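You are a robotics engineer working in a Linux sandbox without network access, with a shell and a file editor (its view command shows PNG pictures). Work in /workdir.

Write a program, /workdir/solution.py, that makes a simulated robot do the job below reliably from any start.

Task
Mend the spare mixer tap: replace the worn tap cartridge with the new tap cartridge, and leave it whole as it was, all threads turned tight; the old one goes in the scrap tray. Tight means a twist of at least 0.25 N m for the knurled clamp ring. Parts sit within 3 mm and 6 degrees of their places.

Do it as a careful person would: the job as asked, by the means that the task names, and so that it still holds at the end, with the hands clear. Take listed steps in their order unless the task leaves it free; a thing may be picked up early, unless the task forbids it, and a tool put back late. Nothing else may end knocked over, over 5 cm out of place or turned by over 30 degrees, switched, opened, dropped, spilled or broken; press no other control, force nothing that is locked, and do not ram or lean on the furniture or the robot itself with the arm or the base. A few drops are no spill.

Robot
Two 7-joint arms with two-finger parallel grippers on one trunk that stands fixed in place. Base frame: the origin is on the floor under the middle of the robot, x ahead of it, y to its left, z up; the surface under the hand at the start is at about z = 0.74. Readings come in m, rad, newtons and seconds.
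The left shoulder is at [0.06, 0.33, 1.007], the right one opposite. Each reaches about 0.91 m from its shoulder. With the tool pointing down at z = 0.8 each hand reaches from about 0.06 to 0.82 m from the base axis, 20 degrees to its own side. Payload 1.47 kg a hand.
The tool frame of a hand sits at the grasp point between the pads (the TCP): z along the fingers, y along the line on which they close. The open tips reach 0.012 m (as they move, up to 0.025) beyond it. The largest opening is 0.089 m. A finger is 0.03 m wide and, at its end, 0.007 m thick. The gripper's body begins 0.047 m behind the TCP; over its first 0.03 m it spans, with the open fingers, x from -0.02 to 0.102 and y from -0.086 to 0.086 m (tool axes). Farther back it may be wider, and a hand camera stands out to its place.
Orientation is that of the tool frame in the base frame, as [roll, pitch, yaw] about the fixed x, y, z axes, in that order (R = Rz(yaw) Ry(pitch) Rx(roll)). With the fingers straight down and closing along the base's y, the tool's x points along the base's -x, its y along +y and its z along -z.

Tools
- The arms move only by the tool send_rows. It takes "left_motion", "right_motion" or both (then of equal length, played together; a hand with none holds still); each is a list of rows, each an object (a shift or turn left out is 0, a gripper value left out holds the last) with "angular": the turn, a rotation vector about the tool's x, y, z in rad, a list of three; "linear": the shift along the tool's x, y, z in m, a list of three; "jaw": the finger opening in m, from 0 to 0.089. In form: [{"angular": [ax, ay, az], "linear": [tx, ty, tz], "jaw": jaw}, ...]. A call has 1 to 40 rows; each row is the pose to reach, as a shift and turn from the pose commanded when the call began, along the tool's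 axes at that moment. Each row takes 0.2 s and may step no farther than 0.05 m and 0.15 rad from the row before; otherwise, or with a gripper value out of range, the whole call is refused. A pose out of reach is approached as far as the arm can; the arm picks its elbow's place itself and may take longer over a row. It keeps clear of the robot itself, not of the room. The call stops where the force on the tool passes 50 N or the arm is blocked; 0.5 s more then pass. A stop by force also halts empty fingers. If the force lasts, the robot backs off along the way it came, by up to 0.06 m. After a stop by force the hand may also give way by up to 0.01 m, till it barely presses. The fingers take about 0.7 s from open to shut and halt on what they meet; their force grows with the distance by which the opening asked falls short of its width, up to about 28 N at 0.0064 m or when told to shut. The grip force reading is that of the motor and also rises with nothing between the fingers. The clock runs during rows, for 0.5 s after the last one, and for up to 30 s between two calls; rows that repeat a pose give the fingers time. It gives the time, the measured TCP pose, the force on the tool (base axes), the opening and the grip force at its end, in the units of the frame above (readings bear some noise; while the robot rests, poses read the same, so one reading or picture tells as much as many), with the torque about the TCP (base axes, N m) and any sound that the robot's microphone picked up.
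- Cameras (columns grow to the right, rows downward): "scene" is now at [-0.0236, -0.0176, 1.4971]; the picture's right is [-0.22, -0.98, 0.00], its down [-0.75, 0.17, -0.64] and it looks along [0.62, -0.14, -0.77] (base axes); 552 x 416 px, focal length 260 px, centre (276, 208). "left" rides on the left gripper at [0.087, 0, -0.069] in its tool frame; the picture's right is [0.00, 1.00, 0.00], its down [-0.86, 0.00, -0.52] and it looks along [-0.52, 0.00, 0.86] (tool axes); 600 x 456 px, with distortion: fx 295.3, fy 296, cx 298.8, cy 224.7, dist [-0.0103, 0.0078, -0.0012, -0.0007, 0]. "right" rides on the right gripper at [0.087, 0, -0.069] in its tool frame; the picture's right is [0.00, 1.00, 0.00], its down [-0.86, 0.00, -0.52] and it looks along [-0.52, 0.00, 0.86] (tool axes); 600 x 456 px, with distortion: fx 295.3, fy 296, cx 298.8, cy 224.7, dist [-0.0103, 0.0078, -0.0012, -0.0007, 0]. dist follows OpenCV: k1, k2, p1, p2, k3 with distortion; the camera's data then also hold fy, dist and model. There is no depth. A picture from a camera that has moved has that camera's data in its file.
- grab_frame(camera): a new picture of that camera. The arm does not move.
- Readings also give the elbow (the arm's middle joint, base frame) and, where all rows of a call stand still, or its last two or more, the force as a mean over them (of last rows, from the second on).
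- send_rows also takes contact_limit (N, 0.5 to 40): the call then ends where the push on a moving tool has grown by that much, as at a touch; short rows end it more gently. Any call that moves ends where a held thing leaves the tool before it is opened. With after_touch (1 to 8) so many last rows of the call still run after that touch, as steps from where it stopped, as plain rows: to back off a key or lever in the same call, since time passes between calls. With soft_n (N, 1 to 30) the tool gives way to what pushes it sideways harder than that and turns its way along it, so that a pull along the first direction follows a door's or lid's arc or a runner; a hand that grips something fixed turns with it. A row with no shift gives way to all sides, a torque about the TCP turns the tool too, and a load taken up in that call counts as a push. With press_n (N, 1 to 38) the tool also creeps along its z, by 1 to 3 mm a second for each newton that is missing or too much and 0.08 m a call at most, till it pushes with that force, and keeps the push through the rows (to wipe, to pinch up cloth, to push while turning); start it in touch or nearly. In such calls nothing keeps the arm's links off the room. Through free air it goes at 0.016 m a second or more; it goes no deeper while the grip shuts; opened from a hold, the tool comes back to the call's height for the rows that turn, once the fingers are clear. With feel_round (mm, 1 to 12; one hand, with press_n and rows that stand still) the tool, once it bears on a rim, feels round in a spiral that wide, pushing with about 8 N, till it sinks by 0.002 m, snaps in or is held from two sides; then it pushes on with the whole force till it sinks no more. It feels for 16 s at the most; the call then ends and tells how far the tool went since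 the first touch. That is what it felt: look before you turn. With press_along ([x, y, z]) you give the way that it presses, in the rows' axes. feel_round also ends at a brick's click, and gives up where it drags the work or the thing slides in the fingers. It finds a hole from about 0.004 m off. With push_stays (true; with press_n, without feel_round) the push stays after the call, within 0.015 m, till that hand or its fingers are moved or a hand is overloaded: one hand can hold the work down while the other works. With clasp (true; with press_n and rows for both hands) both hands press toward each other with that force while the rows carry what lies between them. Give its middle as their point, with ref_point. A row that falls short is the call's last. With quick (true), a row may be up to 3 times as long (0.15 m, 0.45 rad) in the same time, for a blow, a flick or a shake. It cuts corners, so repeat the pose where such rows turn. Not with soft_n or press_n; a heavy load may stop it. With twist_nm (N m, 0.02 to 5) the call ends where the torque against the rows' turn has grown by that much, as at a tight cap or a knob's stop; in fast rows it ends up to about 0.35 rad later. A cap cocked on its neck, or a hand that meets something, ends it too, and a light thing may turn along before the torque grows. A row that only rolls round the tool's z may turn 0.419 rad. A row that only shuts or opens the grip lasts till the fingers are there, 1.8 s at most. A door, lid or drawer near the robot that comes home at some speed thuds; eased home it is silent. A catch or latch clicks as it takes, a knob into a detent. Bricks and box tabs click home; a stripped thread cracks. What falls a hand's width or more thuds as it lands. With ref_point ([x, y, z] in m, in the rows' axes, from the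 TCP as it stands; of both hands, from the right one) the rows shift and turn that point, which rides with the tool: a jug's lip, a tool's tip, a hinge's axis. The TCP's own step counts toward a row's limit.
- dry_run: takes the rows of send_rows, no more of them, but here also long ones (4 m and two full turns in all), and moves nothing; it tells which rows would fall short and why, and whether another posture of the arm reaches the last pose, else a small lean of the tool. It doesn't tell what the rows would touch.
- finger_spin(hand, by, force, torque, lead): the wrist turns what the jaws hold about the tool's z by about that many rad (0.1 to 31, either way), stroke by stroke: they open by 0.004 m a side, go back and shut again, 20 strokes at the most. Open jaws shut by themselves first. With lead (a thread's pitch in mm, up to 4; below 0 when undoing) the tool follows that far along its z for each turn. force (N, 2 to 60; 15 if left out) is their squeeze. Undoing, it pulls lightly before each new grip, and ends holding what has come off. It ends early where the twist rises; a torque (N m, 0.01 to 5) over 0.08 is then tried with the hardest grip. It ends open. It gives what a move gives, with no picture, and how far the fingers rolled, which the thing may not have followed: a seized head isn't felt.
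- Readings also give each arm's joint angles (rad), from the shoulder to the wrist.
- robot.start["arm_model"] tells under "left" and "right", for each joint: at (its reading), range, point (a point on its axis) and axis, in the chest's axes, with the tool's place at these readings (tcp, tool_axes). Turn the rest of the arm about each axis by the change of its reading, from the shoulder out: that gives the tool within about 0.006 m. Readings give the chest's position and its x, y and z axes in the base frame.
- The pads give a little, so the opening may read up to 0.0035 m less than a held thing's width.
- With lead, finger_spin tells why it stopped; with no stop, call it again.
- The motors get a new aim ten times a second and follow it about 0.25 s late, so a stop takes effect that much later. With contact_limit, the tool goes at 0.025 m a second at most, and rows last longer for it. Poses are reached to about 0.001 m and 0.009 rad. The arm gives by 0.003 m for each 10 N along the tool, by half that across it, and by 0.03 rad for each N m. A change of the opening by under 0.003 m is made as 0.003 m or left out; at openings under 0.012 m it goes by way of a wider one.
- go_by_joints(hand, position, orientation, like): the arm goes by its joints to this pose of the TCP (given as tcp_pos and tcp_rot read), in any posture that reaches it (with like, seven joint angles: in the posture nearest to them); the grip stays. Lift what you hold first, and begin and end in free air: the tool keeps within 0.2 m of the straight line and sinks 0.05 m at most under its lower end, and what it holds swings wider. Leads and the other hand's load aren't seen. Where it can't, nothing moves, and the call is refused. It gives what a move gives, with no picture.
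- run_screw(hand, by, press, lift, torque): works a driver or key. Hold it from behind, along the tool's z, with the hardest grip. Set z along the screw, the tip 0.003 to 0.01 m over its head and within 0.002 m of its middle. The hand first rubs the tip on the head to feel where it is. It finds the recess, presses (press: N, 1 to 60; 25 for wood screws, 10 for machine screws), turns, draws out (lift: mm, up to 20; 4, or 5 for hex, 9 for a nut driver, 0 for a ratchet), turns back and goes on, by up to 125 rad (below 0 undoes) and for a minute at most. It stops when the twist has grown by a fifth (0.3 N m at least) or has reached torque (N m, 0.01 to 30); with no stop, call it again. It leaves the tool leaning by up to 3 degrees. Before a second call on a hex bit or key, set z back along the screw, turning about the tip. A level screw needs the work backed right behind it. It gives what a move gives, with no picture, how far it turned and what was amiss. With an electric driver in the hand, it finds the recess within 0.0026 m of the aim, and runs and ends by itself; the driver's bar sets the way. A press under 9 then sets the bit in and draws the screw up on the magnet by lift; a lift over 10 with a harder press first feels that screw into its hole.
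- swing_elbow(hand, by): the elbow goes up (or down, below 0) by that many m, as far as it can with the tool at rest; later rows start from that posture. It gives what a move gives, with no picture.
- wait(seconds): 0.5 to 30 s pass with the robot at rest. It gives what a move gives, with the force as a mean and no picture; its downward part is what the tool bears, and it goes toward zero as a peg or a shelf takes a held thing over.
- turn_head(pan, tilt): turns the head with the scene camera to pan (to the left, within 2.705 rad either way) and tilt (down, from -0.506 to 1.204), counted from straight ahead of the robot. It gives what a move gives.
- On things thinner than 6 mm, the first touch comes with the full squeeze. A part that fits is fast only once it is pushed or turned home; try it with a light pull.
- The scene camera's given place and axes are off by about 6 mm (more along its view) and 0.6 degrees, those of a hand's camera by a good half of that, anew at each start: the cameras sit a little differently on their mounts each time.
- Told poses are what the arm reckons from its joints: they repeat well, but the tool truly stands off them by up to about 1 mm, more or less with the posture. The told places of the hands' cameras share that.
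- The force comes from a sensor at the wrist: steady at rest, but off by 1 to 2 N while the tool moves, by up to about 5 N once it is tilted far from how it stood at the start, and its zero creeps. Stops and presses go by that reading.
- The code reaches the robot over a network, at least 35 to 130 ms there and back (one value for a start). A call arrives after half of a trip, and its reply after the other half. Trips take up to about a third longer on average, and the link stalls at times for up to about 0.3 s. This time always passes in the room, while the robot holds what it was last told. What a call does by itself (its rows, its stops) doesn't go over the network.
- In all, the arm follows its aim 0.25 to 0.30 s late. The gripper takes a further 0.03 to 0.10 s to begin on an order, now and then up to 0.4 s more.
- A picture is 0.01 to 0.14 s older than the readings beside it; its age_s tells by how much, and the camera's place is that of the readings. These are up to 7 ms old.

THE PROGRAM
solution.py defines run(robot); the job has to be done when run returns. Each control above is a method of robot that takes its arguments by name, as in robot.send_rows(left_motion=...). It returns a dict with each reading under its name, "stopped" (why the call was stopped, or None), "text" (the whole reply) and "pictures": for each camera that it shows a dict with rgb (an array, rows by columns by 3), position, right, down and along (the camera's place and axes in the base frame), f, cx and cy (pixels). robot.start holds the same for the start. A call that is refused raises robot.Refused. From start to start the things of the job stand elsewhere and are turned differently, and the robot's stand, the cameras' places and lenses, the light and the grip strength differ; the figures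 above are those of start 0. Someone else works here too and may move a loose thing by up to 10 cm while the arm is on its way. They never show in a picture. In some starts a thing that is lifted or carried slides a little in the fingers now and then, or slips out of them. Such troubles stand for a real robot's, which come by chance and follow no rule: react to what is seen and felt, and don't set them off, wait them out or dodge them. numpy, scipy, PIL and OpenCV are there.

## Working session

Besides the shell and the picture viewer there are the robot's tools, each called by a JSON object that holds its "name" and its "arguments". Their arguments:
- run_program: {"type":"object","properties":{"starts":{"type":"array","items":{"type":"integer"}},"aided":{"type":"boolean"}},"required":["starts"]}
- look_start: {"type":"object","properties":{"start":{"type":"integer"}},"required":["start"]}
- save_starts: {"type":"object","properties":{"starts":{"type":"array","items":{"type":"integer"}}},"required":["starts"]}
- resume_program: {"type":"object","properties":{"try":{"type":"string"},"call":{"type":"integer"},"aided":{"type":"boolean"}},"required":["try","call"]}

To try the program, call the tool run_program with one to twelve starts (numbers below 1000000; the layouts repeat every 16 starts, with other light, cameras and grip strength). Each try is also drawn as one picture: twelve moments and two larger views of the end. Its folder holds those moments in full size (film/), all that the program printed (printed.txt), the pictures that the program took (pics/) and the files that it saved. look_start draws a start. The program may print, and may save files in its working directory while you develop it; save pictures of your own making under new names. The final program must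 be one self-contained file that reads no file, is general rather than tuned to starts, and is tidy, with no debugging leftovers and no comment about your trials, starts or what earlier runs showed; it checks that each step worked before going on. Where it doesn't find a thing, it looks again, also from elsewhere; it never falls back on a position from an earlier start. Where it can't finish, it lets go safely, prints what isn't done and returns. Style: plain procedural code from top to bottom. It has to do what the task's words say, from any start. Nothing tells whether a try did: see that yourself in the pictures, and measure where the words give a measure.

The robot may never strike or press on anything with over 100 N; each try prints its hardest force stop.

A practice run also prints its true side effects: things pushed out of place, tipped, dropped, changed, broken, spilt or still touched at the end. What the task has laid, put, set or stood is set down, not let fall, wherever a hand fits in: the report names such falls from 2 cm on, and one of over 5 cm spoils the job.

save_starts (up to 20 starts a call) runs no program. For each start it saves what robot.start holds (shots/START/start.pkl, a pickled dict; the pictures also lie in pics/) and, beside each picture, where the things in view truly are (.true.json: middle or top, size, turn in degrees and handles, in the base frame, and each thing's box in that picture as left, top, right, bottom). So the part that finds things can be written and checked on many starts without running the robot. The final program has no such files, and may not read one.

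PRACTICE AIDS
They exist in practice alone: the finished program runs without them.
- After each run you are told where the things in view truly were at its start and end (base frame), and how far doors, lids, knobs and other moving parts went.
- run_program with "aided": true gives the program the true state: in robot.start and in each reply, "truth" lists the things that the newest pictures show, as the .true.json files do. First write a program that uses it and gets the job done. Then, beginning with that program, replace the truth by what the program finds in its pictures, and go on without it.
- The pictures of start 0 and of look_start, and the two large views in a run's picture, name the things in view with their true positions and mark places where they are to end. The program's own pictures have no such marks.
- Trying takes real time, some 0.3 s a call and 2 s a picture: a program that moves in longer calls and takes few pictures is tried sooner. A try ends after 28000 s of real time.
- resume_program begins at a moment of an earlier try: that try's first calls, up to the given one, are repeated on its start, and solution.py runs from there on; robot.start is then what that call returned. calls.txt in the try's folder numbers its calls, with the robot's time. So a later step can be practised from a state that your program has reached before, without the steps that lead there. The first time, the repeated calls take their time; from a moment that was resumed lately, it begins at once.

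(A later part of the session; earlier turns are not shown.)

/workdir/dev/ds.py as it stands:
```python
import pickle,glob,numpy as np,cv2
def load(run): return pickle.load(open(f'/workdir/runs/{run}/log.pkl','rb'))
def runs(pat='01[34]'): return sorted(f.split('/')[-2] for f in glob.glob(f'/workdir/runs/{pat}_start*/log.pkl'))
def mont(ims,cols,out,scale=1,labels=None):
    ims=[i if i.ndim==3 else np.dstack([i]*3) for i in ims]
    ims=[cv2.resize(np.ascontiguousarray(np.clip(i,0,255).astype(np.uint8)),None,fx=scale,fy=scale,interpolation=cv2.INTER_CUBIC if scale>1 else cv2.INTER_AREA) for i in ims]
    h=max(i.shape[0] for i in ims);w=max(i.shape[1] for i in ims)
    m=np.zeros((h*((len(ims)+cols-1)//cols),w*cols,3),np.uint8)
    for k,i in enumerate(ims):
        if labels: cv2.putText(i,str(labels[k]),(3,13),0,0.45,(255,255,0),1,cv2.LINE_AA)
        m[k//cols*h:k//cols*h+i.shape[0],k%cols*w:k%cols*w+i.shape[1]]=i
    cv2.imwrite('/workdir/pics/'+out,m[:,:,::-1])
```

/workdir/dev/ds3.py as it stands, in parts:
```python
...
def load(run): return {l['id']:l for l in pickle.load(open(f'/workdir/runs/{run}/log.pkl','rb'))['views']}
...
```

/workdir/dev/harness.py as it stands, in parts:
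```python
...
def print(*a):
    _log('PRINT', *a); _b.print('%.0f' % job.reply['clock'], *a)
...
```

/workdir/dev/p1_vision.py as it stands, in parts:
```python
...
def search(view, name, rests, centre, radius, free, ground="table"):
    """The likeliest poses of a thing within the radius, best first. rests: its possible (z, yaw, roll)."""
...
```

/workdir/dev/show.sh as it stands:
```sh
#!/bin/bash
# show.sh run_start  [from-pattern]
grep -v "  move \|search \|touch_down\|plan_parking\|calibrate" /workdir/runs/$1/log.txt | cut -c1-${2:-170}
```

{"name": "run_program", "arguments": {"starts": [58,59,60,61,62,63,64,65,66,67,68,71], "aided": true}}

```text
start 58: the program ran to its end; ended at 878 s after 382 calls; force stops 0; side effects: none; picture: runs/040_start58/film.png
truly, at the start (base frame, m): new tap cartridge middle [0.595, 0.105, 0.777], turned 148.0 degrees; tap handle middle [0.6, -0.11, 0.887], turned -90.0 degrees; tap cover middle [0.6, -0.08, 0.854], turned -90.0 degrees; tap scrap top [0.495, -0.255, 0.744], turned -90.0 degrees; swivel spout middle [0.472, 0.31, 0.815], turned -90.0 degrees; valve knob middle [0.48, 0.165, 0.751], turned -90.0 degrees; carbon cartridge middle [0.52, 0.235, 0.78], turned -90.0 degrees; sediment cartridge middle [0.565, 0.165, 0.78], turned -90.0 degrees; mineral cartridge middle [0.61, 0.235, 0.78], turned -90.0 degrees
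truly, at the end (base frame, m): new tap cartridge middle [0.599, -0.08, 0.856], turned -89.0 degrees; tap handle middle [0.601, -0.11, 0.888], turned -89.0 degrees; tap cover middle [0.6, -0.08, 0.854], turned -90.0 degrees; worn tap cartridge middle [0.493, -0.254, 0.781], turned -90.0 degrees; tap scrap top [0.495, -0.255, 0.744], turned -90.0 degrees; swivel spout middle [0.472, 0.31, 0.815], turned -90.0 degrees; housing seal middle [0.495, 0.375, 0.758], turned -90.0 degrees; housing seal middle [0.495, 0.46, 0.758], turned -90.0 degrees; carbon cartridge middle [0.52, 0.235, 0.78], turned -90.0 degrees; seal board middle [0.495, 0.46, 0.752], turned -90.0 degrees; scrap tray middle [0.495, -0.255, 0.751], turned -90.0 degrees; housing seal middle [0.495, 0.545, 0.758], turned -90.0 degrees; valve knob middle [0.48, 0.165, 0.751], turned -90.0 degrees
878 The tap is mended.

start 59: the program ran to its end; ended at 977 s after 402 calls; force stops 0; side effects: none; picture: runs/040_start59/film.png
truly, at the start (base frame, m): new tap cartridge middle [0.697, -0.133, 0.777], turned 28.0 degrees; tap handle middle [0.6, -0.01, 0.887], turned -90.0 degrees; tap cover middle [0.6, 0.02, 0.854], turned -90.0 degrees; tap scrap top [0.443, 0.081, 0.744], turned 113.0 degrees; scrap tray middle [0.443, 0.081, 0.751], turned 113.0 degrees; valve knob middle [0.48, 0.265, 0.751], turned -90.0 degrees; sediment cartridge middle [0.565, 0.265, 0.78], turned -90.0 degrees; carbon cartridge middle [0.52, 0.335, 0.78], turned -90.0 degrees; swivel spout middle [0.472, 0.41, 0.815], turned -90.0 degrees
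truly, at the end (base frame, m): tap handle middle [0.601, -0.01, 0.888], turned -89.0 degrees; tap cover middle [0.6, 0.02, 0.854], turned -89.0 degrees; worn tap cartridge middle [0.442, 0.081, 0.781], turned -90.0 degrees; tap scrap top [0.443, 0.081, 0.744], turned 113.0 degrees; swivel spout middle [0.472, 0.41, 0.815], turned -90.0 degrees; carbon cartridge middle [0.52, 0.335, 0.78], turned -90.0 degrees; valve knob middle [0.48, 0.265, 0.751], turned -90.0 degrees; housing seal middle [0.495, 0.475, 0.758], turned -90.0 degrees; plate tier middle [0.49, -0.508, 0.761], turned -90.0 degrees; sediment cartridge middle [0.565, 0.265, 0.78], turned -90.0 degrees
977 The tap is mended.

start 60: the program ran to its end; ended at 1009 s after 433 calls; force stops 0; side effects: none; picture: runs/040_start60/film.png
truly, at the start (base frame, m): new tap cartridge middle [0.442, 0.051, 0.777], turned -90.0 degrees; tap handle middle [0.6, -0.11, 0.887], turned -90.0 degrees; tap cover middle [0.6, -0.08, 0.854], turned -90.0 degrees; tap scrap top [0.495, -0.255, 0.744], turned -90.0 degrees; valve knob middle [0.48, 0.165, 0.751], turned -90.0 degrees; sediment cartridge middle [0.565, 0.165, 0.78], turned -90.0 degrees; carbon cartridge middle [0.52, 0.235, 0.78], turned -90.0 degrees; swivel spout middle [0.472, 0.31, 0.815], turned -90.0 degrees; mineral cartridge middle [0.61, 0.235, 0.78], turned -90.0 degrees; scrap tray middle [0.495, -0.255, 0.751], turned -90.0 degrees
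truly, at the end (base frame, m): tap handle middle [0.599, -0.11, 0.887], turned -90.0 degrees; tap cover middle [0.6, -0.08, 0.854], turned 178.0 degrees; worn tap cartridge middle [0.493, -0.255, 0.781], turned -90.0 degrees; tap scrap top [0.495, -0.255, 0.744], turned -90.0 degrees; swivel spout middle [0.472, 0.31, 0.815], turned -90.0 degrees; housing seal middle [0.495, 0.375, 0.758], turned -90.0 degrees; housing seal middle [0.495, 0.46, 0.758], turned -90.0 degrees; carbon cartridge middle [0.52, 0.235, 0.78], turned -90.0 degrees; seal board middle [0.495, 0.46, 0.752], turned -90.0 degrees; scrap tray middle [0.495, -0.255, 0.751], turned -90.0 degrees; housing seal middle [0.495, 0.545, 0.758], turned -90.0 degrees; valve knob middle [0.48, 0.165, 0.751], turned -90.0 degrees
734 put on cover: it slipped out of the fingers
1009 The tap is mended.

start 61: the program ran to its end; ended at 957 s after 405 calls; force stops 0; side effects: none; picture: runs/040_start61/film.png
truly, at the start (base frame, m): new tap cartridge middle [0.636, -0.154, 0.777], turned 93.0 degrees; tap handle middle [0.6, -0.06, 0.887], turned -90.0 degrees; tap cover middle [0.6, -0.03, 0.854], turned -90.0 degrees; tap scrap top [0.479, -0.041, 0.744], turned -14.0 degrees; valve knob middle [0.48, 0.215, 0.751], turned -90.0 degrees; scrap tray middle [0.479, -0.041, 0.751], turned -14.0 degrees; sediment cartridge middle [0.565, 0.215, 0.78], turned -90.0 degrees; carbon cartridge middle [0.52, 0.285, 0.78], turned -90.0 degrees; swivel spout middle [0.472, 0.36, 0.815], turned -90.0 degrees; long post middle [0.635, -0.478, 0.801], turned -90.0 degrees; mineral cartridge middle [0.61, 0.285, 0.78], turned -90.0 degrees
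truly, at the end (base frame, m): new tap cartridge middle [0.599, -0.03, 0.856], turned -89.0 degrees; tap handle middle [0.601, -0.06, 0.888], turned -90.0 degrees; tap cover middle [0.6, -0.03, 0.854], turned -90.0 degrees; worn tap cartridge middle [0.477, -0.041, 0.781], turned -90.0 degrees; tap scrap top [0.479, -0.041, 0.744], turned -14.0 degrees; swivel spout middle [0.472, 0.36, 0.815], turned -90.0 degrees; housing seal middle [0.495, 0.425, 0.758], turned -90.0 degrees; carbon cartridge middle [0.52, 0.285, 0.78], turned -90.0 degrees; valve knob middle [0.48, 0.215, 0.751], turned -90.0 degrees; housing seal middle [0.495, 0.51, 0.758], turned -90.0 degrees; seal board middle [0.495, 0.51, 0.752], turned -90.0 degrees
426 take off washer: it slipped out of the fingers
639 put on clamp ring: it is no longer where it was
957 The tap is mended.

start 62: the program ran to its end; ended at 847 s after 364 calls; force stops 0; side effects: none; picture: runs/040_start62/film.png
truly, at the start (base frame, m): new tap cartridge middle [0.594, 0.1, 0.777], turned 45.0 degrees; tap handle middle [0.6, -0.11, 0.887], turned -90.0 degrees; tap cover middle [0.6, -0.08, 0.854], turned -90.0 degrees; tap scrap top [0.495, -0.255, 0.744], turned -90.0 degrees; scrap tray middle [0.495, -0.255, 0.751], turned -90.0 degrees; valve knob middle [0.48, 0.165, 0.751], turned -90.0 degrees; sediment cartridge middle [0.565, 0.165, 0.78], turned -90.0 degrees; swivel spout middle [0.472, 0.31, 0.815], turned -90.0 degrees; carbon cartridge middle [0.52, 0.235, 0.78], turned -90.0 degrees
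truly, at the end (base frame, m): new tap cartridge middle [0.599, -0.079, 0.856], turned -90.0 degrees; tap handle middle [0.602, -0.11, 0.888], turned -88.0 degrees; tap cover middle [0.6, -0.08, 0.854], turned -91.0 degrees; worn tap cartridge middle [0.494, -0.255, 0.781], turned -90.0 degrees; tap scrap top [0.495, -0.255, 0.744], turned -90.0 degrees; swivel spout middle [0.472, 0.31, 0.815], turned -90.0 degrees; housing seal middle [0.495, 0.375, 0.758], turned -90.0 degrees; housing seal middle [0.495, 0.46, 0.758], turned -90.0 degrees; carbon cartridge middle [0.52, 0.235, 0.78], turned -90.0 degrees; seal board middle [0.495, 0.46, 0.752], turned -90.0 degrees; scrap tray middle [0.495, -0.255, 0.751], turned -90.0 degrees; housing seal middle [0.495, 0.545, 0.758], turned -90.0 degrees; valve knob middle [0.48, 0.165, 0.751], turned -90.0 degrees
847 The tap is mended.

start 63: the program ran to its end; ended at 1410 s after 577 calls; force stops 0; side effects: none; picture: runs/040_start63/film.png
truly, at the start (base frame, m): new tap cartridge middle [0.605, 0.104, 0.777], turned 54.0 degrees; tap handle middle [0.65, -0.06, 0.887], turned -90.0 degrees; tap cover middle [0.65, -0.03, 0.854], turned -90.0 degrees; tap scrap top [0.545, -0.205, 0.744], turned -90.0 degrees; scrap tray middle [0.545, -0.205, 0.751], turned -90.0 degrees; valve knob middle [0.53, 0.215, 0.751], turned -90.0 degrees
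truly, at the end (base frame, m): new tap cartridge middle [0.649, -0.03, 0.856], turned -89.0 degrees; slip washer middle [0.625, 0.144, 0.755], turned 91.0 degrees; heat stop ring middle [0.471, -0.074, 0.743], turned -90.0 degrees; tap handle middle [0.531, -0.059, 0.753], turned -90.0 degrees; knurled clamp ring middle [0.456, 0.001, 0.752], turned -68.0 degrees; tap cover middle [0.531, 0.061, 0.759], turned -90.0 degrees; worn tap cartridge middle [0.544, -0.204, 0.781], turned -90.0 degrees; tap scrap top [0.545, -0.205, 0.744], turned -90.0 degrees; swivel spout middle [0.522, 0.36, 0.815], turned -90.0 degrees; housing seal middle [0.545, 0.425, 0.758], turned -90.0 degrees; carbon cartridge middle [0.57, 0.285, 0.78], turned -90.0 degrees
519 put on washer: it slipped out of the fingers
770 put on washer: something was in the way
878 put on washer: the jaws closed to 0 mm
1086 put on washer: something was in the way
1193 put on washer: the jaws closed to 0 mm
1402 put on washer: something was in the way
1410 Not done: put on washer, put on clamp ring, put on stop ring, put on cover, put on handle, throw out

start 64: the program ran to its end; ended at 2489 s after 981 calls; force stops 0; side effects: none; picture: runs/040_start64/film.png
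truly, at the start (base frame, m): new tap cartridge middle [0.48, 0.002, 0.777], turned 27.0 degrees; tap handle middle [0.65, -0.06, 0.887], turned -90.0 degrees; tap cover middle [0.65, -0.03, 0.854], turned -90.0 degrees; tap scrap top [0.545, -0.205, 0.744], turned -90.0 degrees; scrap tray middle [0.545, -0.205, 0.751], turned -90.0 degrees; valve knob middle [0.53, 0.215, 0.751], turned -90.0 degrees; sediment cartridge middle [0.615, 0.215, 0.78], turned -90.0 degrees; swivel spout middle [0.522, 0.36, 0.815], turned -90.0 degrees; carbon cartridge middle [0.57, 0.285, 0.78], turned -90.0 degrees
truly, at the end (base frame, m): new tap cartridge middle [0.649, -0.03, 0.856], turned -90.0 degrees; slip washer middle [0.444, -0.142, 0.742], turned -79.0 degrees; tap handle middle [0.651, -0.06, 0.887], turned -90.0 degrees; tap cover middle [0.65, -0.03, 0.854], turned -92.0 degrees; worn tap cartridge middle [0.543, -0.205, 0.781], turned -91.0 degrees; tap scrap top [0.545, -0.205, 0.744], turned -90.0 degrees; swivel spout middle [0.522, 0.36, 0.815], turned -90.0 degrees; housing seal middle [0.545, 0.425, 0.758], turned -90.0 degrees; carbon cartridge middle [0.57, 0.285, 0.78], turned -90.0 degrees
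576 put on washer: it stands 2.7 mm off its height
599 put on washer: it slipped out of the fingers
773 put on clamp ring: it stands 2.7 mm off its height
1082 put on clamp ring: it stands 2.8 mm off its height
1207 put on clamp ring: it slipped out of the fingers
1380 put on clamp ring: it stands 2.7 mm off its height
1724 put on stop ring: it stands 2.6 mm off its height
1804 put on stop ring: it stands 2.6 mm off its height
1884 put on stop ring: it stands 2.6 mm off its height
1968 put on stop ring: it stands 2.8 mm off its height
2098 put on handle: it stands 2.8 mm off its height
2173 put on handle: it stands 2.7 mm off its height
2248 put on handle: it stands 2.6 mm off its height
2332 put on handle: it stands 2.6 mm off its height
2407 put on handle: it stands 2.8 mm off its height
2483 put on handle: it stands 2.8 mm off its height
2488 Not done: put on handle, throw out

start 65: the program ran to its end; ended at 957 s after 406 calls; force stops 0; side effects: none; picture: runs/040_start65/film.png
truly, at the start (base frame, m): new tap cartridge middle [0.582, 0.121, 0.777], turned -150.0 degrees; tap handle middle [0.7, 0.09, 0.887], turned -90.0 degrees; tap cover middle [0.7, 0.12, 0.854], turned -90.0 degrees; tap scrap top [0.574, 0.224, 0.744], turned 78.0 degrees; scrap tray middle [0.574, 0.224, 0.751], turned 78.0 degrees; valve knob middle [0.58, 0.365, 0.751], turned -90.0 degrees; swivel spout middle [0.572, 0.51, 0.815], turned -90.0 degrees; carbon cartridge middle [0.62, 0.435, 0.78], turned -90.0 degrees; sediment cartridge middle [0.665, 0.365, 0.78], turned -90.0 degrees
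truly, at the end (base frame, m): new tap cartridge middle [0.699, 0.12, 0.856], turned -90.0 degrees; slip washer middle [0.697, -0.049, 0.755], turned 62.0 degrees; heat stop ring middle [0.53, 0.0, 0.743], turned -90.0 degrees; tap handle middle [0.588, -0.004, 0.753], turned -94.0 degrees; knurled clamp ring middle [0.455, 0.149, 0.752], turned 157.0 degrees; tap cover middle [0.501, 0.075, 0.759], turned -90.0 degrees; worn tap cartridge middle [0.573, 0.224, 0.781], turned -90.0 degrees; tap scrap top [0.574, 0.224, 0.744], turned 78.0 degrees
505 put on washer: it slipped out of the fingers
592 put on washer: it is no longer where it was
706 put on washer: it is no longer where it was
846 put on washer: it is no longer where it was
908 put on washer: it is no longer where it was
950 put on washer: it is no longer where it was
957 Not done: put on washer, put on clamp ring, put on stop ring, put on cover, put on handle, throw out

start 66: the program ran to its end; ended at 845 s after 357 calls; force stops 0; side effects: none; picture: runs/040_start66/film.png
truly, at the start (base frame, m): new tap cartridge middle [0.467, 0.174, 0.777], turned 94.0 degrees; tap handle middle [0.65, 0.09, 0.887], turned -90.0 degrees; tap cover middle [0.65, 0.12, 0.854], turned -90.0 degrees; tap scrap top [0.555, 0.075, 0.744], turned 8.0 degrees; scrap tray middle [0.555, 0.075, 0.751], turned 8.0 degrees; valve knob middle [0.53, 0.365, 0.751], turned -90.0 degrees; long post middle [0.685, -0.328, 0.801], turned -90.0 degrees; sediment cartridge middle [0.615, 0.365, 0.78], turned -90.0 degrees; carbon cartridge middle [0.57, 0.435, 0.78], turned -90.0 degrees; swivel spout middle [0.522, 0.51, 0.815], turned -90.0 degrees; long post middle [0.685, -0.386, 0.801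], turned -90.0 degrees
truly, at the end (base frame, m): tap handle middle [0.65, 0.09, 0.887], turned -91.0 degrees; tap cover middle [0.65, 0.12, 0.854], turned -90.0 degrees; worn tap cartridge middle [0.554, 0.074, 0.781], turned -90.0 degrees; tap scrap top [0.555, 0.075, 0.744], turned 8.0 degrees; swivel spout middle [0.522, 0.51, 0.815], turned -90.0 degrees; valve knob middle [0.53, 0.365, 0.751], turned -90.0 degrees; plate tier middle [0.54, -0.408, 0.761], turned -90.0 degrees; carbon cartridge middle [0.57, 0.435, 0.78], turned -90.0 degrees
845 The tap is mended.

start 67: the program ran to its end; ended at 825 s after 359 calls; force stops 0; side effects: none; picture: runs/040_start67/film.png
truly, at the start (base frame, m): new tap cartridge middle [0.371, 0.125, 0.777], turned 147.0 degrees; tap handle middle [0.6, 0.04, 0.887], turned -90.0 degrees; tap cover middle [0.6, 0.07, 0.854], turned -90.0 degrees; tap scrap top [0.495, -0.105, 0.744], turned -90.0 degrees; valve knob middle [0.48, 0.315, 0.751], turned -90.0 degrees; sediment cartridge middle [0.565, 0.315, 0.78], turned -90.0 degrees; carbon cartridge middle [0.52, 0.385, 0.78], turned -90.0 degrees; swivel spout middle [0.472, 0.46, 0.815], turned -90.0 degrees; scrap tray middle [0.495, -0.105, 0.751], turned -90.0 degrees; mineral cartridge middle [0.61, 0.385, 0.78], turned -90.0 degrees
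truly, at the end (base frame, m): tap handle middle [0.601, 0.039, 0.888], turned -90.0 degrees; tap cover middle [0.6, 0.07, 0.854], turned -90.0 degrees; worn tap cartridge middle [0.494, -0.105, 0.781], turned -90.0 degrees; tap scrap top [0.495, -0.105, 0.744], turned -90.0 degrees; swivel spout middle [0.472, 0.46, 0.815], turned -90.0 degrees; valve knob middle [0.48, 0.315, 0.751], turned -90.0 degrees; carbon cartridge middle [0.52, 0.385, 0.78], turned -90.0 degrees; plate tier middle [0.49, -0.458, 0.761], turned -90.0 degrees; housing seal middle [0.495, 0.525, 0.758], turned -90.0 degrees; sediment cartridge middle [0.565, 0.315, 0.78], turned -90.0 degrees
825 The tap is mended.

start 68: the program ran to its end; ended at 893 s after 385 calls; force stops 0; side effects: none; picture: runs/040_start68/film.png
truly, at the start (base frame, m): new tap cartridge middle [0.372, 0.021, 0.777], turned -44.0 degrees; tap handle middle [0.6, -0.11, 0.887], turned -90.0 degrees; tap cover middle [0.6, -0.08, 0.854], turned -90.0 degrees; tap scrap top [0.496, -0.042, 0.744], turned -54.0 degrees; swivel spout middle [0.472, 0.31, 0.815], turned -90.0 degrees; valve knob middle [0.48, 0.165, 0.751], turned -90.0 degrees; carbon cartridge middle [0.52, 0.235, 0.78], turned -90.0 degrees; sediment cartridge middle [0.565, 0.165, 0.78], turned -90.0 degrees; scrap tray middle [0.496, -0.042, 0.751], turned -54.0 degrees
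truly, at the end (base frame, m): new tap cartridge middle [0.599, -0.08, 0.856], turned -90.0 degrees; tap handle middle [0.601, -0.11, 0.887], turned -90.0 degrees; tap cover middle [0.6, -0.08, 0.854], turned -90.0 degrees; worn tap cartridge middle [0.497, -0.041, 0.781], turned -90.0 degrees; tap scrap top [0.496, -0.042, 0.744], turned -54.0 degrees; swivel spout middle [0.472, 0.31, 0.815], turned -90.0 degrees; housing seal middle [0.495, 0.375, 0.758], turned -90.0 degrees; housing seal middle [0.495, 0.46, 0.758], turned -90.0 degrees; carbon cartridge middle [0.52, 0.235, 0.78], turned -90.0 degrees; seal board middle [0.495, 0.46, 0.752], turned -90.0 degrees; housing seal middle [0.495, 0.545, 0.758], turned -90.0 degrees; valve knob middle [0.48, 0.165, 0.751], turned -90.0 degrees
188 take off stop ring: it slipped out of the fingers
207 take off stop ring: the jaws closed to 17 mm
892 The tap is mended.

start 71: the program ran to its end; ended at 803 s after 356 calls; force stops 0; side effects: none; picture: runs/040_start71/film.png
truly, at the start (base frame, m): new tap cartridge middle [0.739, -0.109, 0.777], turned -97.0 degrees; tap handle middle [0.65, -0.06, 0.887], turned -90.0 degrees; tap cover middle [0.65, -0.03, 0.854], turned -90.0 degrees; tap scrap top [0.483, 0.037, 0.744], turned 73.0 degrees; scrap tray middle [0.483, 0.037, 0.751], turned 73.0 degrees
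truly, at the end (base frame, m): tap handle middle [0.651, -0.06, 0.887], turned -91.0 degrees; tap cover middle [0.65, -0.03, 0.854], turned -90.0 degrees; worn tap cartridge middle [0.482, 0.039, 0.781], turned -90.0 degrees; tap scrap top [0.483, 0.037, 0.744], turned 73.0 degrees; swivel spout middle [0.522, 0.36, 0.815], turned -90.0 degrees; housing seal middle [0.545, 0.425, 0.758], turned -90.0 degrees; carbon cartridge middle [0.57, 0.285, 0.78], turned -90.0 degrees
803 The tap is mended.
```

```bash
cd /workdir; grep -v "search \|calibrate" runs/040_start64/log.txt | awk '$1>=505 && $1<=680' | cut -c1-165; grep "feel_top" runs/040_start64/log.txt | head -7 | cut -c1-80
```

```text
506 #229         move [479.8 4.8 952.7 -68 0]   off [-0.4 -0.3 0.4 -0 0] F [-0.3, -0.1, -0.9] w 0.0091
510 #230         move [651.1 -29.2 952.7 -180 0]   off [-0.1 -0.1 -0.2 0 0] F [-0.3, 0.3, -1.3] w 0.0091
511 #231         move [651.1 -29.2 952.5 -180 0]   off [-0.3 -0.4 -0.1 0 0] F [-0.4, 0.0, -1.2] w 0.0091
513 #232         move [651.1 -29.2 915.7 -180 0] 4  off [-0.1 0.5 -0.5 -0 -0] F [-2.7, 0.7, -0.7] w 0.0091
515 #233         move [651.1 -29.2 893.7 -180 0] 3 touch off [-0.2 -0.1 10.5 0 -0] F [-0.9, 0.4, -1.0] w 0.0091
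515 #233  touch_down [651.1 -29.2 903.7 -180 0] -> 0.0005  
518 #235         move [652.2 -28.5 960.0 -180 0]   off [-0.9 0.0 -0.2 -0 0] F [-0.3, 0.1, -1.3] w 0.0228
521 #236         move [651.2 -29.0 960.0 -90 0]   off [-0.0 0.1 0.5 -0 0] F [-0.7, 0.1, -0.5] w 0.0
524 #238         move [651.2 -29.0 929.3 -90 0] 4  off [0.3 -0.3 -0.3 -0 0] F [-0.7, -0.2, -0.7] w 0.0
526 #239         move [651.2 -29.0 907.3 -90 0] 3 touch off [-0.4 0.1 12.4 -0 0] F [-0.7, -0.1, -0.3] w 0.0
526 #239   touch_down [651.2 -29.0 917.3 -90 0] -> 0.0024  
529 #240         move [651.2 -29.0 899.7 -90 0] 15 touch off [0.2 0.9 20.0 -0 0] F [-0.6, 0.1, -0.5] w 0.0
530 #241         move [651.4 -28.1 945.0 -90 0]   off [-0.2 -0.7 -0.4 0 0] F [-0.6, 0.5, -1.0] w 0.0
530 #241  feel_top new cartridge 15 -> 0.0000  
530 #241 put_on new cartridge -> None  (4.7s)
531 #242         move [651.2 -28.8 970.0 -90 0]   off [-0.2 -0.6 0.7 0 0] F [-0.8, 0.6, -0.6] w 0.0
534 #243         move [440.5 -133.0 970.0 -90 0]   off [0.4 -0.6 0.1 0 0] F [-0.3, 0.0, -0.5] w 0.0
534 #244  locate washer -> None [440.4 -132.9 740.0 270 0]ERR [1.4 2.1 0.0 0 0] 
534 #244  plan_grasp washer [651.2 -29.0 855.0 270 0] False -> (right, (0.0000, 0, -0.0000, False), place)  
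536 #245         move [440.4 -132.9 970.0 270 0]   off [0.1 0.9 0.0 -0 -0] F [-0.5, 0.2, -0.9] w 0.042
544 #247         move [440.4 -132.9 815.7 270 0] 6  off [0.1 -0.1 -0.1 -0 0] F [-0.6, 0.1, -0.5] w 0.042
544 #248  recheck washer -> None v39 [440.5 -133.4 740.0 270 0]ERR [1.5 1.6 0.0 0 0] 
545 #249         move [440.5 -133.4 800.7 270 0] 6  off [-0.1 -0.5 0.2 -0 0] F [-0.5, 0.2, -0.8] w 0.042
547 #250         move [440.5 -133.4 765.7 270 0] 4  off [-0.1 0.3 -0.1 -0 -0] F [-0.2, 0.3, -0.1] w 0.042
552 #253         move [440.5 -133.0 801.8 -90 -0] 10  off [0.2 -0.4 -1.2 -0 0] F [-0.4, 0.3, -0.7] w 0.0283
552 #253  lift washer [441.2 -133.8 740.0 270 0] -> None offset [-0.6  0.7 26.8] 
554 #254         move [440.7 -133.4 934.8 -90 -0]   off [-0.7 0.3 -0.1 0 -0] F [-0.7, 0.3, -0.9] w 0.0283
557 #255         move [651.1 -28.3 934.8 -90 -0]   off [-0.5 0.7 -0.1 0 0] F [-0.5, 0.3, -0.9] w 0.0283
558 #256         move [651.1 -28.3 934.7 -90 -0]   off [0.4 -0.8 0.2 -0 0] F [-0.7, 0.5, -0.8] w 0.0283
560 #257         move [651.1 -28.3 893.8 -90 -0] 4  off [-0.2 0.2 -0.0 0 0] F [-0.8, 0.0, -0.8] w 0.0283
562 #258         move [651.1 -28.3 871.8 -90 -0] 3 touch off [-0.1 1.1 12.5 -0 -0] F [-0.3, 0.3, -0.2] w 0.0283
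562 #258  touch_down [651.1 -28.3 881.8 -90 -0] -> 0.0025  
565 #260         move [650.9 -28.3 960.0 -90 -1]   off [0.1 0.3 -0.1 -0 0] F [-0.5, 0.6, -0.9] w 0.0415
566 #261         move [651.2 -29.0 960.0 -90 0]   off [0.4 -0.1 0.3 -0 -0] F [-0.8, 0.1, -0.8] w 0.0209
570 #263         move [651.2 -29.0 897.0 -90 0] 4  off [-0.1 0.1 -0.1 -0 -0] F [-0.3, 0.3, -0.4] w 0.0209
572 #264         move [651.2 -29.0 875.0 -90 0] 3 touch off [-0.0 -0.1 12.8 -0 0] F [-0.7, 0.4, -0.1] w 0.0209
572 #264   touch_down [651.2 -29.0 885.0 -90 0] -> 0.0028  
575 #265         move [651.2 -29.0 867.8 -90 0] 15 touch off [0.7 0.7 19.9 -0 0] F [-1.4, -0.1, 1.0] w 0.0209
576 #266         move [651.9 -28.3 945.0 -90 0]   off [-0.8 -0.9 -0.5 -0 -0] F [-0.6, 0.5, -1.1] w 0.0209
576 #266  feel_top washer 15 -> 0.0027  
576 #266 PRINT put on washer: it stands 2.7 mm off its height
578 #267         move [651.1 -29.2 970.0 -90 0]   off [0.4 0.2 0.0 0 0] F [-0.6, 0.1, -0.6] w 0.0209
578 #268         move [651.2 -29.0 960.0 -90 0]   off [-0.2 0.1 0.6 -0 0] F [-0.6, 0.0, -0.5] w 0.0209
582 #270         move [651.2 -29.0 897.0 -90 0] 4  off [-0.2 0.1 0.3 0 -0] F [-0.6, 0.6, -0.7] w 0.0209
585 #271         move [651.2 -29.0 875.0 -90 0] 3 touch off [-0.0 -0.1 12.7 -0 0] F [-0.7, 0.4, 0.0] w 0.0209
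585 #271   touch_down [651.2 -29.0 885.0 -90 0] -> 0.0027  
586 #272         move [651.2 -29.1 945.0 -90 0]   off [0.4 0.3 0.1 0 0] F [-0.6, 0.5, -0.7] w 0.0209
586 #272  feel_top washer -> 0.0027  
591 #274         move [651.2 -29.0 883.5 -90 0] 5  off [0.2 -0.1 -0.3 -0 0] F [-0.5, 0.0, -0.7] w 0.0427
595 #276         move [651.4 -29.1 918.5 -90 0] 15  off [-0.2 -0.3 0.1 0 0] F [-0.2, 0.2, -1.3] w 0.0283
595 #276  lift washer [651.2 -29.0 857.7 270 0] 15 -> None offset [-0.  -0.2 25.8] 
595 #276  plan_parking washer [651.4 -29.1 883.5 -90 0] [651.4 -29.0 857.7 270 0] (4.7157, 0.0000) -> [440.0 -134.0 740.0 270 0]  
597 #277         move [651.2 -29.4 933.8 -90 0]   off [-0.5 0.4 -0.1 0 0] F [-0.9, 0.0, -0.9] w 0.0283
597 #278    >> heard: thud | stopped in row 8 (right hand): the held thing left the tool; the commanded pose is now the measured one
599 #278 PRINT put on washer: it slipped out of the fingers
602 #280         move [440.7 -134.4 970.0 -90 -0]   off [0.0 0.0 0.7 -0 0] F [-0.7, 0.2, -1.1] w 0.0139
604 #281         move [651.2 -29.0 960.0 -90 0]   off [-0.0 0.3 -2.0 -0 0] F [-0.7, 0.2, -1.4] w 0.0209
608 #283         move [651.2 -29.0 897.0 -90 0] 4  off [0.3 -0.6 0.9 -0 -0] F [-0.4, 0.5, -0.6] w 0.0209
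611 #284         move [651.2 -29.0 875.0 -90 0] 3 touch off [-0.0 -0.4 7.7 -0 0] F [-0.2, 0.3, -0.3] w 0.0209
611 #284   touch_down [651.2 -29.0 885.0 -90 0] -> -0.0023  
613 #285         move [651.2 -29.4 945.0 -90 0]   off [-0.1 -0.4 -0.3 0 0] F [-0.5, 0.0, -1.2] w 0.0209
613 #285  feel_top washer -> 0.0000  
614 #286         move [651.1 -29.8 960.0 -90 0]   off [0.3 0.3 0.0 -0 0] F [-0.3, 0.0, -1.0] w 0.0209
614 #287         move [651.2 -29.0 960.0 -90 0]   off [0.3 -0.6 -0.1 -0 0] F [-0.4, 0.1, -1.1] w 0.0209
618 #289         move [651.2 -29.0 897.0 -90 0] 4  off [0.1 -0.1 0.4 0 -0] F [-0.4, 0.4, -0.8] w 0.0209
621 #290         move [651.2 -29.0 875.0 -90 0] 3 touch off [0.2 0.7 7.7 0 -0] F [-1.2, 0.1, -0.2] w 0.0209
621 #290   touch_down [651.2 -29.0 885.0 -90 0] -> -0.0023  
625 #291         move [651.2 -29.0 862.7 -90 0] 15 touch off [0.2 0.6 19.9 -0 -0] F [-0.6, 0.0, 1.0] w 0.0209
626 #292         move [651.4 -28.4 945.0 -90 -0]   off [-0.5 -0.8 -0.9 0 -0] F [-0.2, 0.2, -1.3] w 0.0209
626 #292  feel_top washer 15 -> -0.0001  
626 #292 put_on washer -> None  
627 #293         move [650.9 -29.2 970.0 -90 -0]   off [-0.1 -0.3 0.2 -0 0] F [-0.4, 0.3, -0.7] w 0.0209
630 #294         move [470.8 93.6 970.0 -90 0]   off [-0.2 -0.2 0.2 -0 -0] F [-0.2, 0.3, -1.0] w 0.0209
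630 #295  locate clamp ring -> None [470.7 93.7 740.0 270 0]ERR [1.7 1.7 0.0 -21 0] 
630 #295  plan_grasp clamp ring [651.2 -29.0 839.0 270 0] False -> (right, (0.0000, 0, -0.0000, False), place)  
632 #296         move [470.7 93.7 970.0 270 0]   off [0.1 -0.1 0.4 0 0] F [-0.2, 0.3, -0.6] w 0.0547
640 #298         move [470.7 93.7 817.8 270 0] 6  off [-0.8 0.1 0.0 -0 0] F [-0.3, 0.5, -0.9] w 0.0547
640 #299  recheck clamp ring -> None v42 [470.5 92.2 740.0 270 0]ERR [1.5 0.2 0.0 -21 0] 
641 #300         move [470.5 92.2 802.8 270 0] 6  off [0.6 0.0 1.0 0 -0] F [-0.5, 0.4, -0.7] w 0.0547
644 #301         move [470.5 92.2 767.8 270 0] 4  off [-0.4 -0.4 -0.5 -0 -0] F [-0.4, 0.2, -0.9] w 0.0547
648 #304         move [470.1 91.8 802.5 -90 -0] 10  off [0.6 0.4 -0.1 -0 -0] F [-0.3, 0.1, -1.9] w 0.0408
648 #304  lift clamp ring [470.5 92.1 740.0 270 0] -> None offset [ 0.3  0.4 27.5] 
650 #305         move [470.7 92.2 935.5 -90 -0]   off [-0.1 -0.3 -0.6 0 -0] F [-0.1, 0.3, -2.1] w 0.0408
653 #306         move [651.2 -29.3 935.5 -90 -0]   off [0.2 0.4 1.6 0 0] F [-0.4, 0.3, -1.5] w 0.0408
654 #307         move [651.2 -29.3 937.1 -90 -0]   off [-0.1 0.3 -0.4 0 0] F [-0.1, 0.0, -1.5] w 0.0408
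656 #308         move [651.2 -29.3 883.0 -90 -0] 4  off [-0.4 -0.6 -1.1 0 0] F [-0.4, 0.1, -1.3] w 0.0408
658 #309         move [651.2 -29.3 861.0 -90 -0] 3 touch off [-0.1 -0.3 13.4 0 0] F [-0.3, 0.2, -1.7] w 0.0408
658 #309  touch_down [651.2 -29.3 871.0 -90 -0] -> 0.0034  
658 #310    >> the right tool went since the first touch: [0.0, -0.0004, -0.0008]
658 #310    press {'press_n': 10, 'feel_round': 3} [0.6503, -0.0302, 0.8702] [8.3, 8.5, -2.7]
679 #313         move [651.2 -29.0 871.3 -90 0] 5  off [-2.0 -4.6 -1.5 -1 -0] F [-0.6, 0.8, -0.6] w 0.0545
679 #314    >> fingers rolled: 18.919 | stopped: the twist at the wrist rose to the torque asked for
80 #39  feel_top handle -> 0.0028  
137 #69  feel_top cover -> 0.0025  
177 #88  feel_top stop ring -> 0.0028  
216 #107  feel_top clamp ring -> 0.0028  
362 #153  feel_top washer -> 0.0025  
400 #172  feel_top worn cartridge -> 0.0026  
530 #241  feel_top new cartridge 15 -> 0.0000  
```

```bash
cd /workdir; dev/show.sh 040_start63 150 | awk '$1>=500 && $1<=890'; echo; dev/show.sh 040_start65 150 | awk '$1>=490 && $1<=720'
```

```text
505 #229  recheck washer -> None v35 [499.6 136.8 740.0 270 0]ERR [-1.4 0.8 0.0 0 0] 
514 #234  lift washer [499.5 136.0 740.0 270 0] -> None offset [-1.5 -0.9 25.5] 
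516 #236    >> heard: thud | stopped in row 8 (right hand): the held thing left the tool; the commanded pose is now the measured one
519 #236 PRINT put on washer: it slipped out of the fingers
530 #243  feel_top washer -> -0.0049  
630 #279   inspect washer [622.0 -42.2 774.7 447 55] -> None  (6.2s)
649 #287   inspect washer [652.3 3.2 774.7 329 55] -> None  (6.5s)
676 #298   inspect washer [626.0 143.8 752.0 465 55] -> [621.9 144.2 752.3 453 69]  (1.9s)
676 #298  locate washer -> None [621.9 144.2 752.3 453 69]ERR [-3.1 0.2 16.3 2 90] (50.7s)
695 #307   inspect washer [650.0 2.6 774.7 339 55] -> None  (6.8s)
740 #324   inspect washer [626.0 144.1 752.0 464 55] -> [622.2 144.2 751.8 453 70]  (1.8s)
740 #324  locate washer -> None [622.2 144.2 751.8 453 70]ERR [-2.8 0.2 15.8 2 90] (19.7s)
740 #324  plan_grasp washer [648.6 -29.7 855.0 270 0] False -> (left, (1.5708, 0, -0.0000, False), park)  
752 #327  straighten -> None  
767 #332  recheck washer -> None v70 [622.2 144.2 751.8 453 70]ERR [-2.8 0.2 15.8 2 90] 
770 #334 PRINT put on washer: something was in the way
782 #337   straighten -> None  
796 #345   inspect washer [650.2 3.4 774.7 334 55] -> None  (6.2s)
840 #362   inspect washer [626.4 143.2 752.0 460 55] -> [621.7 143.8 753.9 448 69]  (1.8s)
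840 #362  locate washer -> None [621.7 143.8 753.9 448 69]ERR [-3.3 -0.2 17.9 -3 90] (18.8s)
848 #365  locate cover -> None [529.9 61.2 740.0 270 0]ERR [-1.1 0.2 0.0 0 0] 
848 #365  plan_grasp washer [648.6 -29.7 855.0 270 0] False -> (left, (1.5708, 0, -0.0360, False), park)  
856 #367  straighten -> None  
871 #372  recheck washer -> None v83 [621.7 143.8 753.9 448 69]ERR [-3.3 -0.2 17.9 -3 90] 
878 #375 PRINT put on washer: the jaws closed to 0 mm
890 #379   straighten -> None  

495 #226  recheck washer -> None v34 [575.4 -90.3 740.0 270 0]ERR [0.4 -0.3 0.0 0 0] 
503 #231  lift washer [575.3 -89.8 740.0 270 0] -> None offset [ 0.5  0.1 26.8] 
503 #232    >> heard: thud | stopped in row 8 (left hand): the held thing left the tool; the commanded pose is now the measured one
505 #232 PRINT put on washer: it slipped out of the fingers
519 #239  feel_top washer -> -0.0052  
532 #248   inspect washer [673.8 103.9 774.7 446 55] -> None  (5.4s)
549 #256   inspect washer [588.2 -19.3 752.0 453 55] -> [593.0 -22.0 752.0 615 55]  (1.7s)
549 #256  locate washer -> None [593.0 -22.0 752.0 615 55]ERR [-104.0 27.0 17.0 -167 90] (9.6s)
562 #264   inspect washer [676.3 108.5 774.7 455 55] -> None  (5.8s)
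570 #266  locate washer -> None [593.0 -22.5 752.0 617 55]ERR [-104.0 26.5 17.0 -165 90] (8.2s)
570 #266  plan_grasp washer [700.2 120.3 855.0 270 0] False -> (right, (1.5708, 0.3500, -0.0000, False), park)  
581 #269  straighten -> None  
592 #273 PRINT put on washer: it is no longer where it was
602 #276   straighten -> None  
617 #284   inspect washer [675.9 107.9 774.7 455 55] -> None  (6.3s)
624 #286  locate washer -> None [592.7 -22.9 752.0 617 55]ERR [-104.3 26.1 17.0 -165 90] (8.9s)
632 #289  locate handle -> None [590.5 44.2 740.0 271 0]ERR [0.5 -0.8 0.0 1 0] (2.1s)
635 #291  locate stop ring -> None [530.4 -0.5 740.0 270 0]ERR [0.4 -0.5 0.0 0 0] 
635 #291  plan_grasp washer [700.2 120.3 855.0 270 0] False -> (right, (1.5708, 0, -0.0000, False), drag)  
641 #293  straighten -> None  
656 #298    press {'press_n': 4} [0.6411, -0.0481, 0.7789] [-1.6, 1.1, 3.9]
661 #298  drag washer -> None  
671 #301   straighten -> None  
682 #309   inspect washer [630.6 -40.7 752.0 436 55] -> [633.3 -43.1 752.0 616 55]  (2.0s)
682 #309  locate washer -> None [633.3 -43.1 752.0 616 55]ERR [-63.7 5.9 17.0 -166 90] (2.4s)
682 #309  plan_grasp washer [700.2 120.3 855.0 270 0] True -> (right, (1.5708, 0, -0.0000, False), park)  
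695 #312  straighten -> None  
706 #316 PRINT put on washer: it is no longer where it was
717 #319   straighten -> None  
720 #321  locate washer -> None [630.3 -41.1 752.0 437 55]ERR [-66.7 7.9 17.0 15 90] 
```

```bash
cd /workdir/dev; cat t19.py; python3 - <<'EOF'
import glob,re
for d in sorted(glob.glob('/workdir/runs/02[789]*')+glob.glob('/workdir/runs/040*')):
    L=open(d+'/log.txt').read().split('\n')
    tops=[]; parks=[]
    for i,l in enumerate(L):
        m=re.search(r'touch_down \[(\S+) (\S+) (\S+) .*\] (0.0600 )?-> (\S+)',l)
        if m: (parks if m.group(4) else tops).append((float(m.group(1)),float(m.group(5))*1000))
    print(d[-11:], 'tap', ' '.join('%.1f'%b for a,b in tops[:6]), '| table', ' '.join('%.0f:%.1f'%p for p in parks[:5]))
EOF
grep -n "v6[0-9]\|v70" ../runs/040_start63/log.txt | grep "62[0-9]\.[0-9] 14" | cut -c1-120 | head -8; grep "search washer" ../runs/040_start65/log.txt | awk '$1<552' | cut -c1-110 | awk '{print $5}' | sort -u | tr '\n' ' '
```

```text
from ds3 import *
import sys
run=sys.argv[1]; L=load(run); ims=[]
for i in map(int,sys.argv[2:]):
    v=mk(L[i]); im=(255*(v.rgb/255.)**0.8).astype(np.uint8); cv2.putText(im,str(i),(10,30),0,1,(255,255,0),2); ims.append(im)
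    print(i,[(NAME.get(t['name'],t['name']),np.round(t.get('centre',[0]),3).tolist(),t.get('tilt')) for t in L[i]['truth']])
while len(ims)%2: ims.append(0*ims[0])
from PIL import Image
Image.fromarray(np.vstack([np.hstack(ims[k:k+2]) for k in range(0,len(ims),2)])).save('/workdir/pics/a.png')
027_start31 tap 0.5 0.2 0.5 0.6 0.6 0.3 | table 530:-0.7 530:-0.2 470:-0.3 440:0.3 500:0.1
027_start37 tap 0.6 0.2 0.5 0.7 0.7 0.6 | table 545:-0.9 470:-0.5 530:-0.0 455:0.8 485:0.2
027_start39 tap 0.1 -0.5 -0.2 -0.2 -0.4 -0.3 | table 545:-0.8 575:0.4 470:-0.2 530:-0.5 485:0.2
027_start41 tap 0.5 -0.2 0.4 0.4 0.4 0.4 | table 485:-0.2 485:0.0 545:0.1 410:0.3 410:1.4
027_start43 tap -0.4 -0.7 -0.6 -0.7 -0.4 -0.6 | table 500:-0.8 530:0.4 425:0.1 425:0.2 485:-0.0
027_start44 tap 0.5 0.3 0.2 0.2 0.1 0.3 | table 485:-0.7 425:-0.2 425:0.3 365:0.7 395:-0.2
027_start45 tap 0.8 0.5 0.6 0.7 0.6 0.4 | table 500:-0.6 500:0.1 425:-0.1 380:0.4 485:0.3
027_start46 tap -0.5 -0.9 -0.7 -0.7 -0.8 -0.8 | table 485:-0.5 500:0.1 425:0.4 425:0.3 470:-0.1
028_start11 tap 0.3 -10.1 0.2 0.0 0.2 0.1 | table 485:-0.0 500:-0.1 425:0.8 500:0.4 442:-0.2
028_start13 tap -0.2 -0.4 -0.2 -0.1 -0.1 -0.5 | table 485:-0.3 500:-0.2 410:0.5 395:0.9 440:0.0
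028_start26 tap -0.1 -0.2 0.1 0.2 0.0 0.0 | table 485:-1.2 485:-0.1 425:0.1 410:0.5 485:-0.2
028_start28 tap 0.3 0.2 0.5 0.5 0.5 0.2 | table 485:-0.8 425:-0.0 425:-0.3 365:0.7 395:-0.4
028_start30 tap -1.0 -1.1 -0.8 -0.8 -0.7 -1.1 | table 485:-0.5 500:-0.1 425:0.2 410:0.4 470:-0.1
028_start43 tap -0.6 -0.7 -0.5 -0.3 -0.5 -0.6 | table 500:-0.7 530:0.1 425:-0.1 425:0.4 485:0.0
028_start47 tap -0.1 -0.2 -0.1 -0.0 0.0 -0.2 | table 530:-1.0 530:-0.3 470:0.2 455:0.4 500:0.2
028_start48 tap 0.4 -0.1 0.2 0.5 0.3 0.2 | table 545:-0.6 545:-0.1 530:0.4 455:0.6 440:-0.1
028_start49 tap 0.6 0.4 0.1 0.3 0.4 0.2 | table 590:0.3 500:0.0 530:0.3 455:4.2 560:-0.2
028_start50 tap -0.1 | table 530:-1.2
028_start51 tap -0.2 -0.5 -0.3 -0.1 -0.1 -0.2 | table 485:-0.6 485:-0.0 545:0.1 410:0.5 470:0.2
028_start52 tap 0.2 -0.1 0.1 0.2 0.0 0.1 | table 500:-1.0 410:-0.1 485:-0.3 425:1.2 515:0.0
029_start50 tap 0.5 0.0 0.4 0.3 0.2 0.2 | table 560:-0.8 545:-0.1 455:0.2 455:0.4 395:-0.2
029_start53 tap 0.2 -0.1 -0.1 0.4 0.2 0.1 | table 545:-0.8 470:0.0 530:0.2 455:0.5 485:-0.4
029_start54 tap -0.3 -0.4 -0.2 -0.3 -0.2 -0.5 | table 485:-1.1 485:0.1 545:-0.1 410:1.0 470:0.0
029_start55 tap 0.0 -0.4 0.0 0.1 -0.1 -4.9 | table 545:-0.8 575:0.0 470:-0.1 530:6.4 483:0.0
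029_start56 tap 0.0 -0.1 -0.1 -0.0 0.0 -0.1 | table 500:-0.4 485:0.2 425:-0.2 365:0.7 440:-0.0
029_start57 tap -0.2 -0.6 -0.5 -0.2 -0.2 -0.5 | table 485:-0.4 485:0.2 545:0.3 410:1.2 395:0.1
040_start58 tap 0.0 -0.5 -0.1 0.1 -0.1 -0.1 | table 485:-0.8 500:-0.0 425:0.2 425:0.6 470:-0.1
040_start59 tap 0.0 -0.4 0.0 -0.1 0.0 0.0 | table 500:-0.8 530:-0.2 425:0.0 425:1.8 485:-0.2
040_start60 tap 0.5 0.3 0.4 0.6 0.3 0.4 | table 485:-0.9 425:-0.0 425:-0.3 365:4.8 395:0.0
040_start61 tap -0.7 -0.8 -0.8 -0.8 -0.5 -5.7 | table 485:-0.6 500:0.3 395:0.4 440:0.8 479:0.1
040_start62 tap 0.1 -0.2 0.1 0.1 0.1 0.0 | table 485:-0.6 485:4.6 425:0.1 410:0.8 455:0.0
040_start63 tap -0.5 -0.9 -0.6 -0.7 -0.8 -0.9 | table 530:-0.7 530:0.2 470:0.1 455:4.3 500:0.1
040_start64 tap 2.8 2.5 2.8 2.8 2.5 2.6 | table 545:1.9 500:1.8 530:3.1 470:0.6 440:1.8
040_start65 tap 0.6 0.3 0.3 0.6 0.3 0.3 | table 590:-1.0 500:-0.1 530:2.7 455:0.6 575:0.1
040_start66 tap 0.4 -0.1 0.3 0.3 0.4 0.2 | table 560:-1.0 575:-0.1 455:-0.1 470:1.0 395:-0.1
040_start67 tap -0.7 -1.4 -1.1 -1.0 -1.2 -1.2 | table 485:-0.4 485:0.1 545:0.2 410:0.7 470:0.1
040_start68 tap 0.0 -0.2 -0.1 17.5 13.8 -0.0 | table 500:-0.7 410:0.0 545:-15.7 470:0.6 425:0.1
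040_start71 tap 0.4 0.0 0.3 0.4 0.3 0.2 | table 545:-0.8 455:-0.1 575:0.4 530:0.4 485:0.1
476:703 #309       search washer v63 [(0.26, '[623.2 145.7 752.0 453 55]')] []
499:730 #318       search washer v66 [(0.39, '[626.0 144.0 752.0 464 55]')] [0.29]
506:740 #324       search washer v67 [(0.22, '[621.6 143.7 752.0 447 55]')] []
508:740 #324       search washer v68 [(0.21, '[628.8 144.8 752.0 277 55]')] []
510:740 #324       search washer v69 [(0.27, '[622.1 143.3 752.0 446 55]')] []
518:767 #332       search washer v70 [(0.24, '[620.4 144.0 751.8 453 70]')] []
519:767 #332  recheck washer -> None v70 [622.2 144.2 751.8 453 70]ERR [-2.8 0.2 15.8 2 90] 
v22 v33 v34 v36 v37 v38 v39 v40 v41 v42 v43 
```

```bash
cd /workdir/dev; cat ds3.py; python3 t19.py 040_start63 67 68 69 70 | cut -c1-10; cp ../pics/a.png ../pics/b.png; python3 t19.py 040_start65 36 41 42 43 | cut -c1-10; python3 - <<'EOF'
import pickle,numpy as np
for r in ('040_start64','029_start53','040_start63'):
    P=pickle.load(open(f'/workdir/runs/{r}/log.pkl','rb')); v=P['views'][8]['r']
    print(r, v['chest position'], v['chest axes'])
EOF
```

```text
import pickle,glob,re,sys,numpy as np,cv2
from ds import mont
import sol as V
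from sol import *
NAME={'tap handle':'handle','tap cover':'cover','heat stop ring':'stop ring','knurled clamp ring':'clamp ring','slip washer':'washer','worn tap cartridge':'worn cartridge','new tap cartridge':'new cartridge','scrap tray':'tray'}
def load(run): return {l['id']:l for l in pickle.load(open(f'/workdir/runs/{run}/log.pkl','rb'))['views']}
def mk(l,mount=None):
    h=l['hand']; r=l['r']
    v=make_view(l['pic'],l['mount'] if mount is None else mount,np.array(r[h+'_tcp_pos']),Rotation.from_euler('xyz',r[h+'_tcp_rot']).as_matrix(),r[h+'_gripper_width'])
    v.rgb=cv2.undistort(l['pic']['rgb'],v.lens,np.array(l['pic']['dist'],float)); v.id=l['id']; return v
def truth(l,name):
    for t in l['truth']:
        if NAME.get(t['name'])==name:
            c=np.array(t['centre'][:2]); a=np.radians(t['yaw'])
            if 'cartridge' in name: c=c-0.0016*np.array([np.sin(a),-np.cos(a)]); a-=np.pi/2
            if name=='handle': c=c-0.030*np.array([np.cos(a),np.sin(a)])
            return np.r_[c,t['foot_top_z'][0],a,np.radians(t['tilt'])]
def draw(v,shape,pose,half=50,size=240,dots=True):
    scale=size/half/2
    m=nearest_edges(v,shape,pose,1); uv=outline(v,shape,pose)[1]; c=np.round((uv.max(0)+uv.min(0))/2).astype(int)
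    im=cv2.warpAffine(v.rgb,np.array([[-scale,0,(c[0]+half)*scale],[0,-scale,(c[1]+half)*scale]],float),(size,size),flags=cv2.INTER_CUBIC)
    im=(255*(im/255.)**0.7).astype(np.uint8)
    if dots:
        for p,s in zip(uv,m.merit): cv2.circle(im,tuple(np.round((c+half-p)*scale).astype(int).tolist()),1,(0,255,255) if s>0.25 else (255,0,255),-1)
    return im
def keyviews(run):
    out=[]
    for l in open(f'/workdir/runs/{run}/log.txt'):
        m=re.search(r'key_side \(v(\d+), v(\d+)\) \[(.*?)\]',l)
        if m: p=np.array(m[3].split(),float); out.append((int(m[1]),int(m[2]),np.r_[p[:3]/1000,np.radians(p[3:])]))
    return out
def drops(pat='017_*'):
    out=[]
    for d in sorted(glob.glob('/workdir/runs/'+pat)):
        for l in open(d+'/log.txt'):
            m=re.search(r'DROP (.*?) from.*lands \[(.*?)\].*views (\d+)',l)
            if m: out.append((d.split('/')[-1],m[1],np.array(m[2].split(),float),int(m[3])))
    return out
def rawtruth(l,name):
    return next((t for t in l['truth'] if NAME.get(t['name'])==name),None)
def crop(v,point,half=45,size=160):
    c=project(v,np.array(point)[None])[0]; scale=size/half/2
    im=cv2.warpAffine(v.rgb,np.array([[-scale,0,(c[0]+half)*scale],[0,-scale,(c[1]+half)*scale]],float),(size,size),flags=cv2.INTER_CUBIC)
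    return (255*(im/255.)**0.7).astype(np.uint8)
67 [('new 
68 [('new 
69 [('new 
70 [('new 
36 [('new 
41 [('new 
42 [('new 
43 [('new 
040_start64 [0.0001, 0.0001, 1.007] [[1.0, 0.0, 0.0], [0.0, 1.0, 0.0], [0.0, 0.0, 1.0]]
029_start53 [-0.0, -0.0001, 1.007] [[1.0, 0.0, 0.0001], [0.0, 1.0, 0.0], [-0.0001, 0.0, 1.0]]
040_start63 [-0.0, -0.0, 1.0071] [[1.0, 0.0, 0.0], [0.0, 1.0, 0.0], [0.0, 0.0, 1.0]]
```

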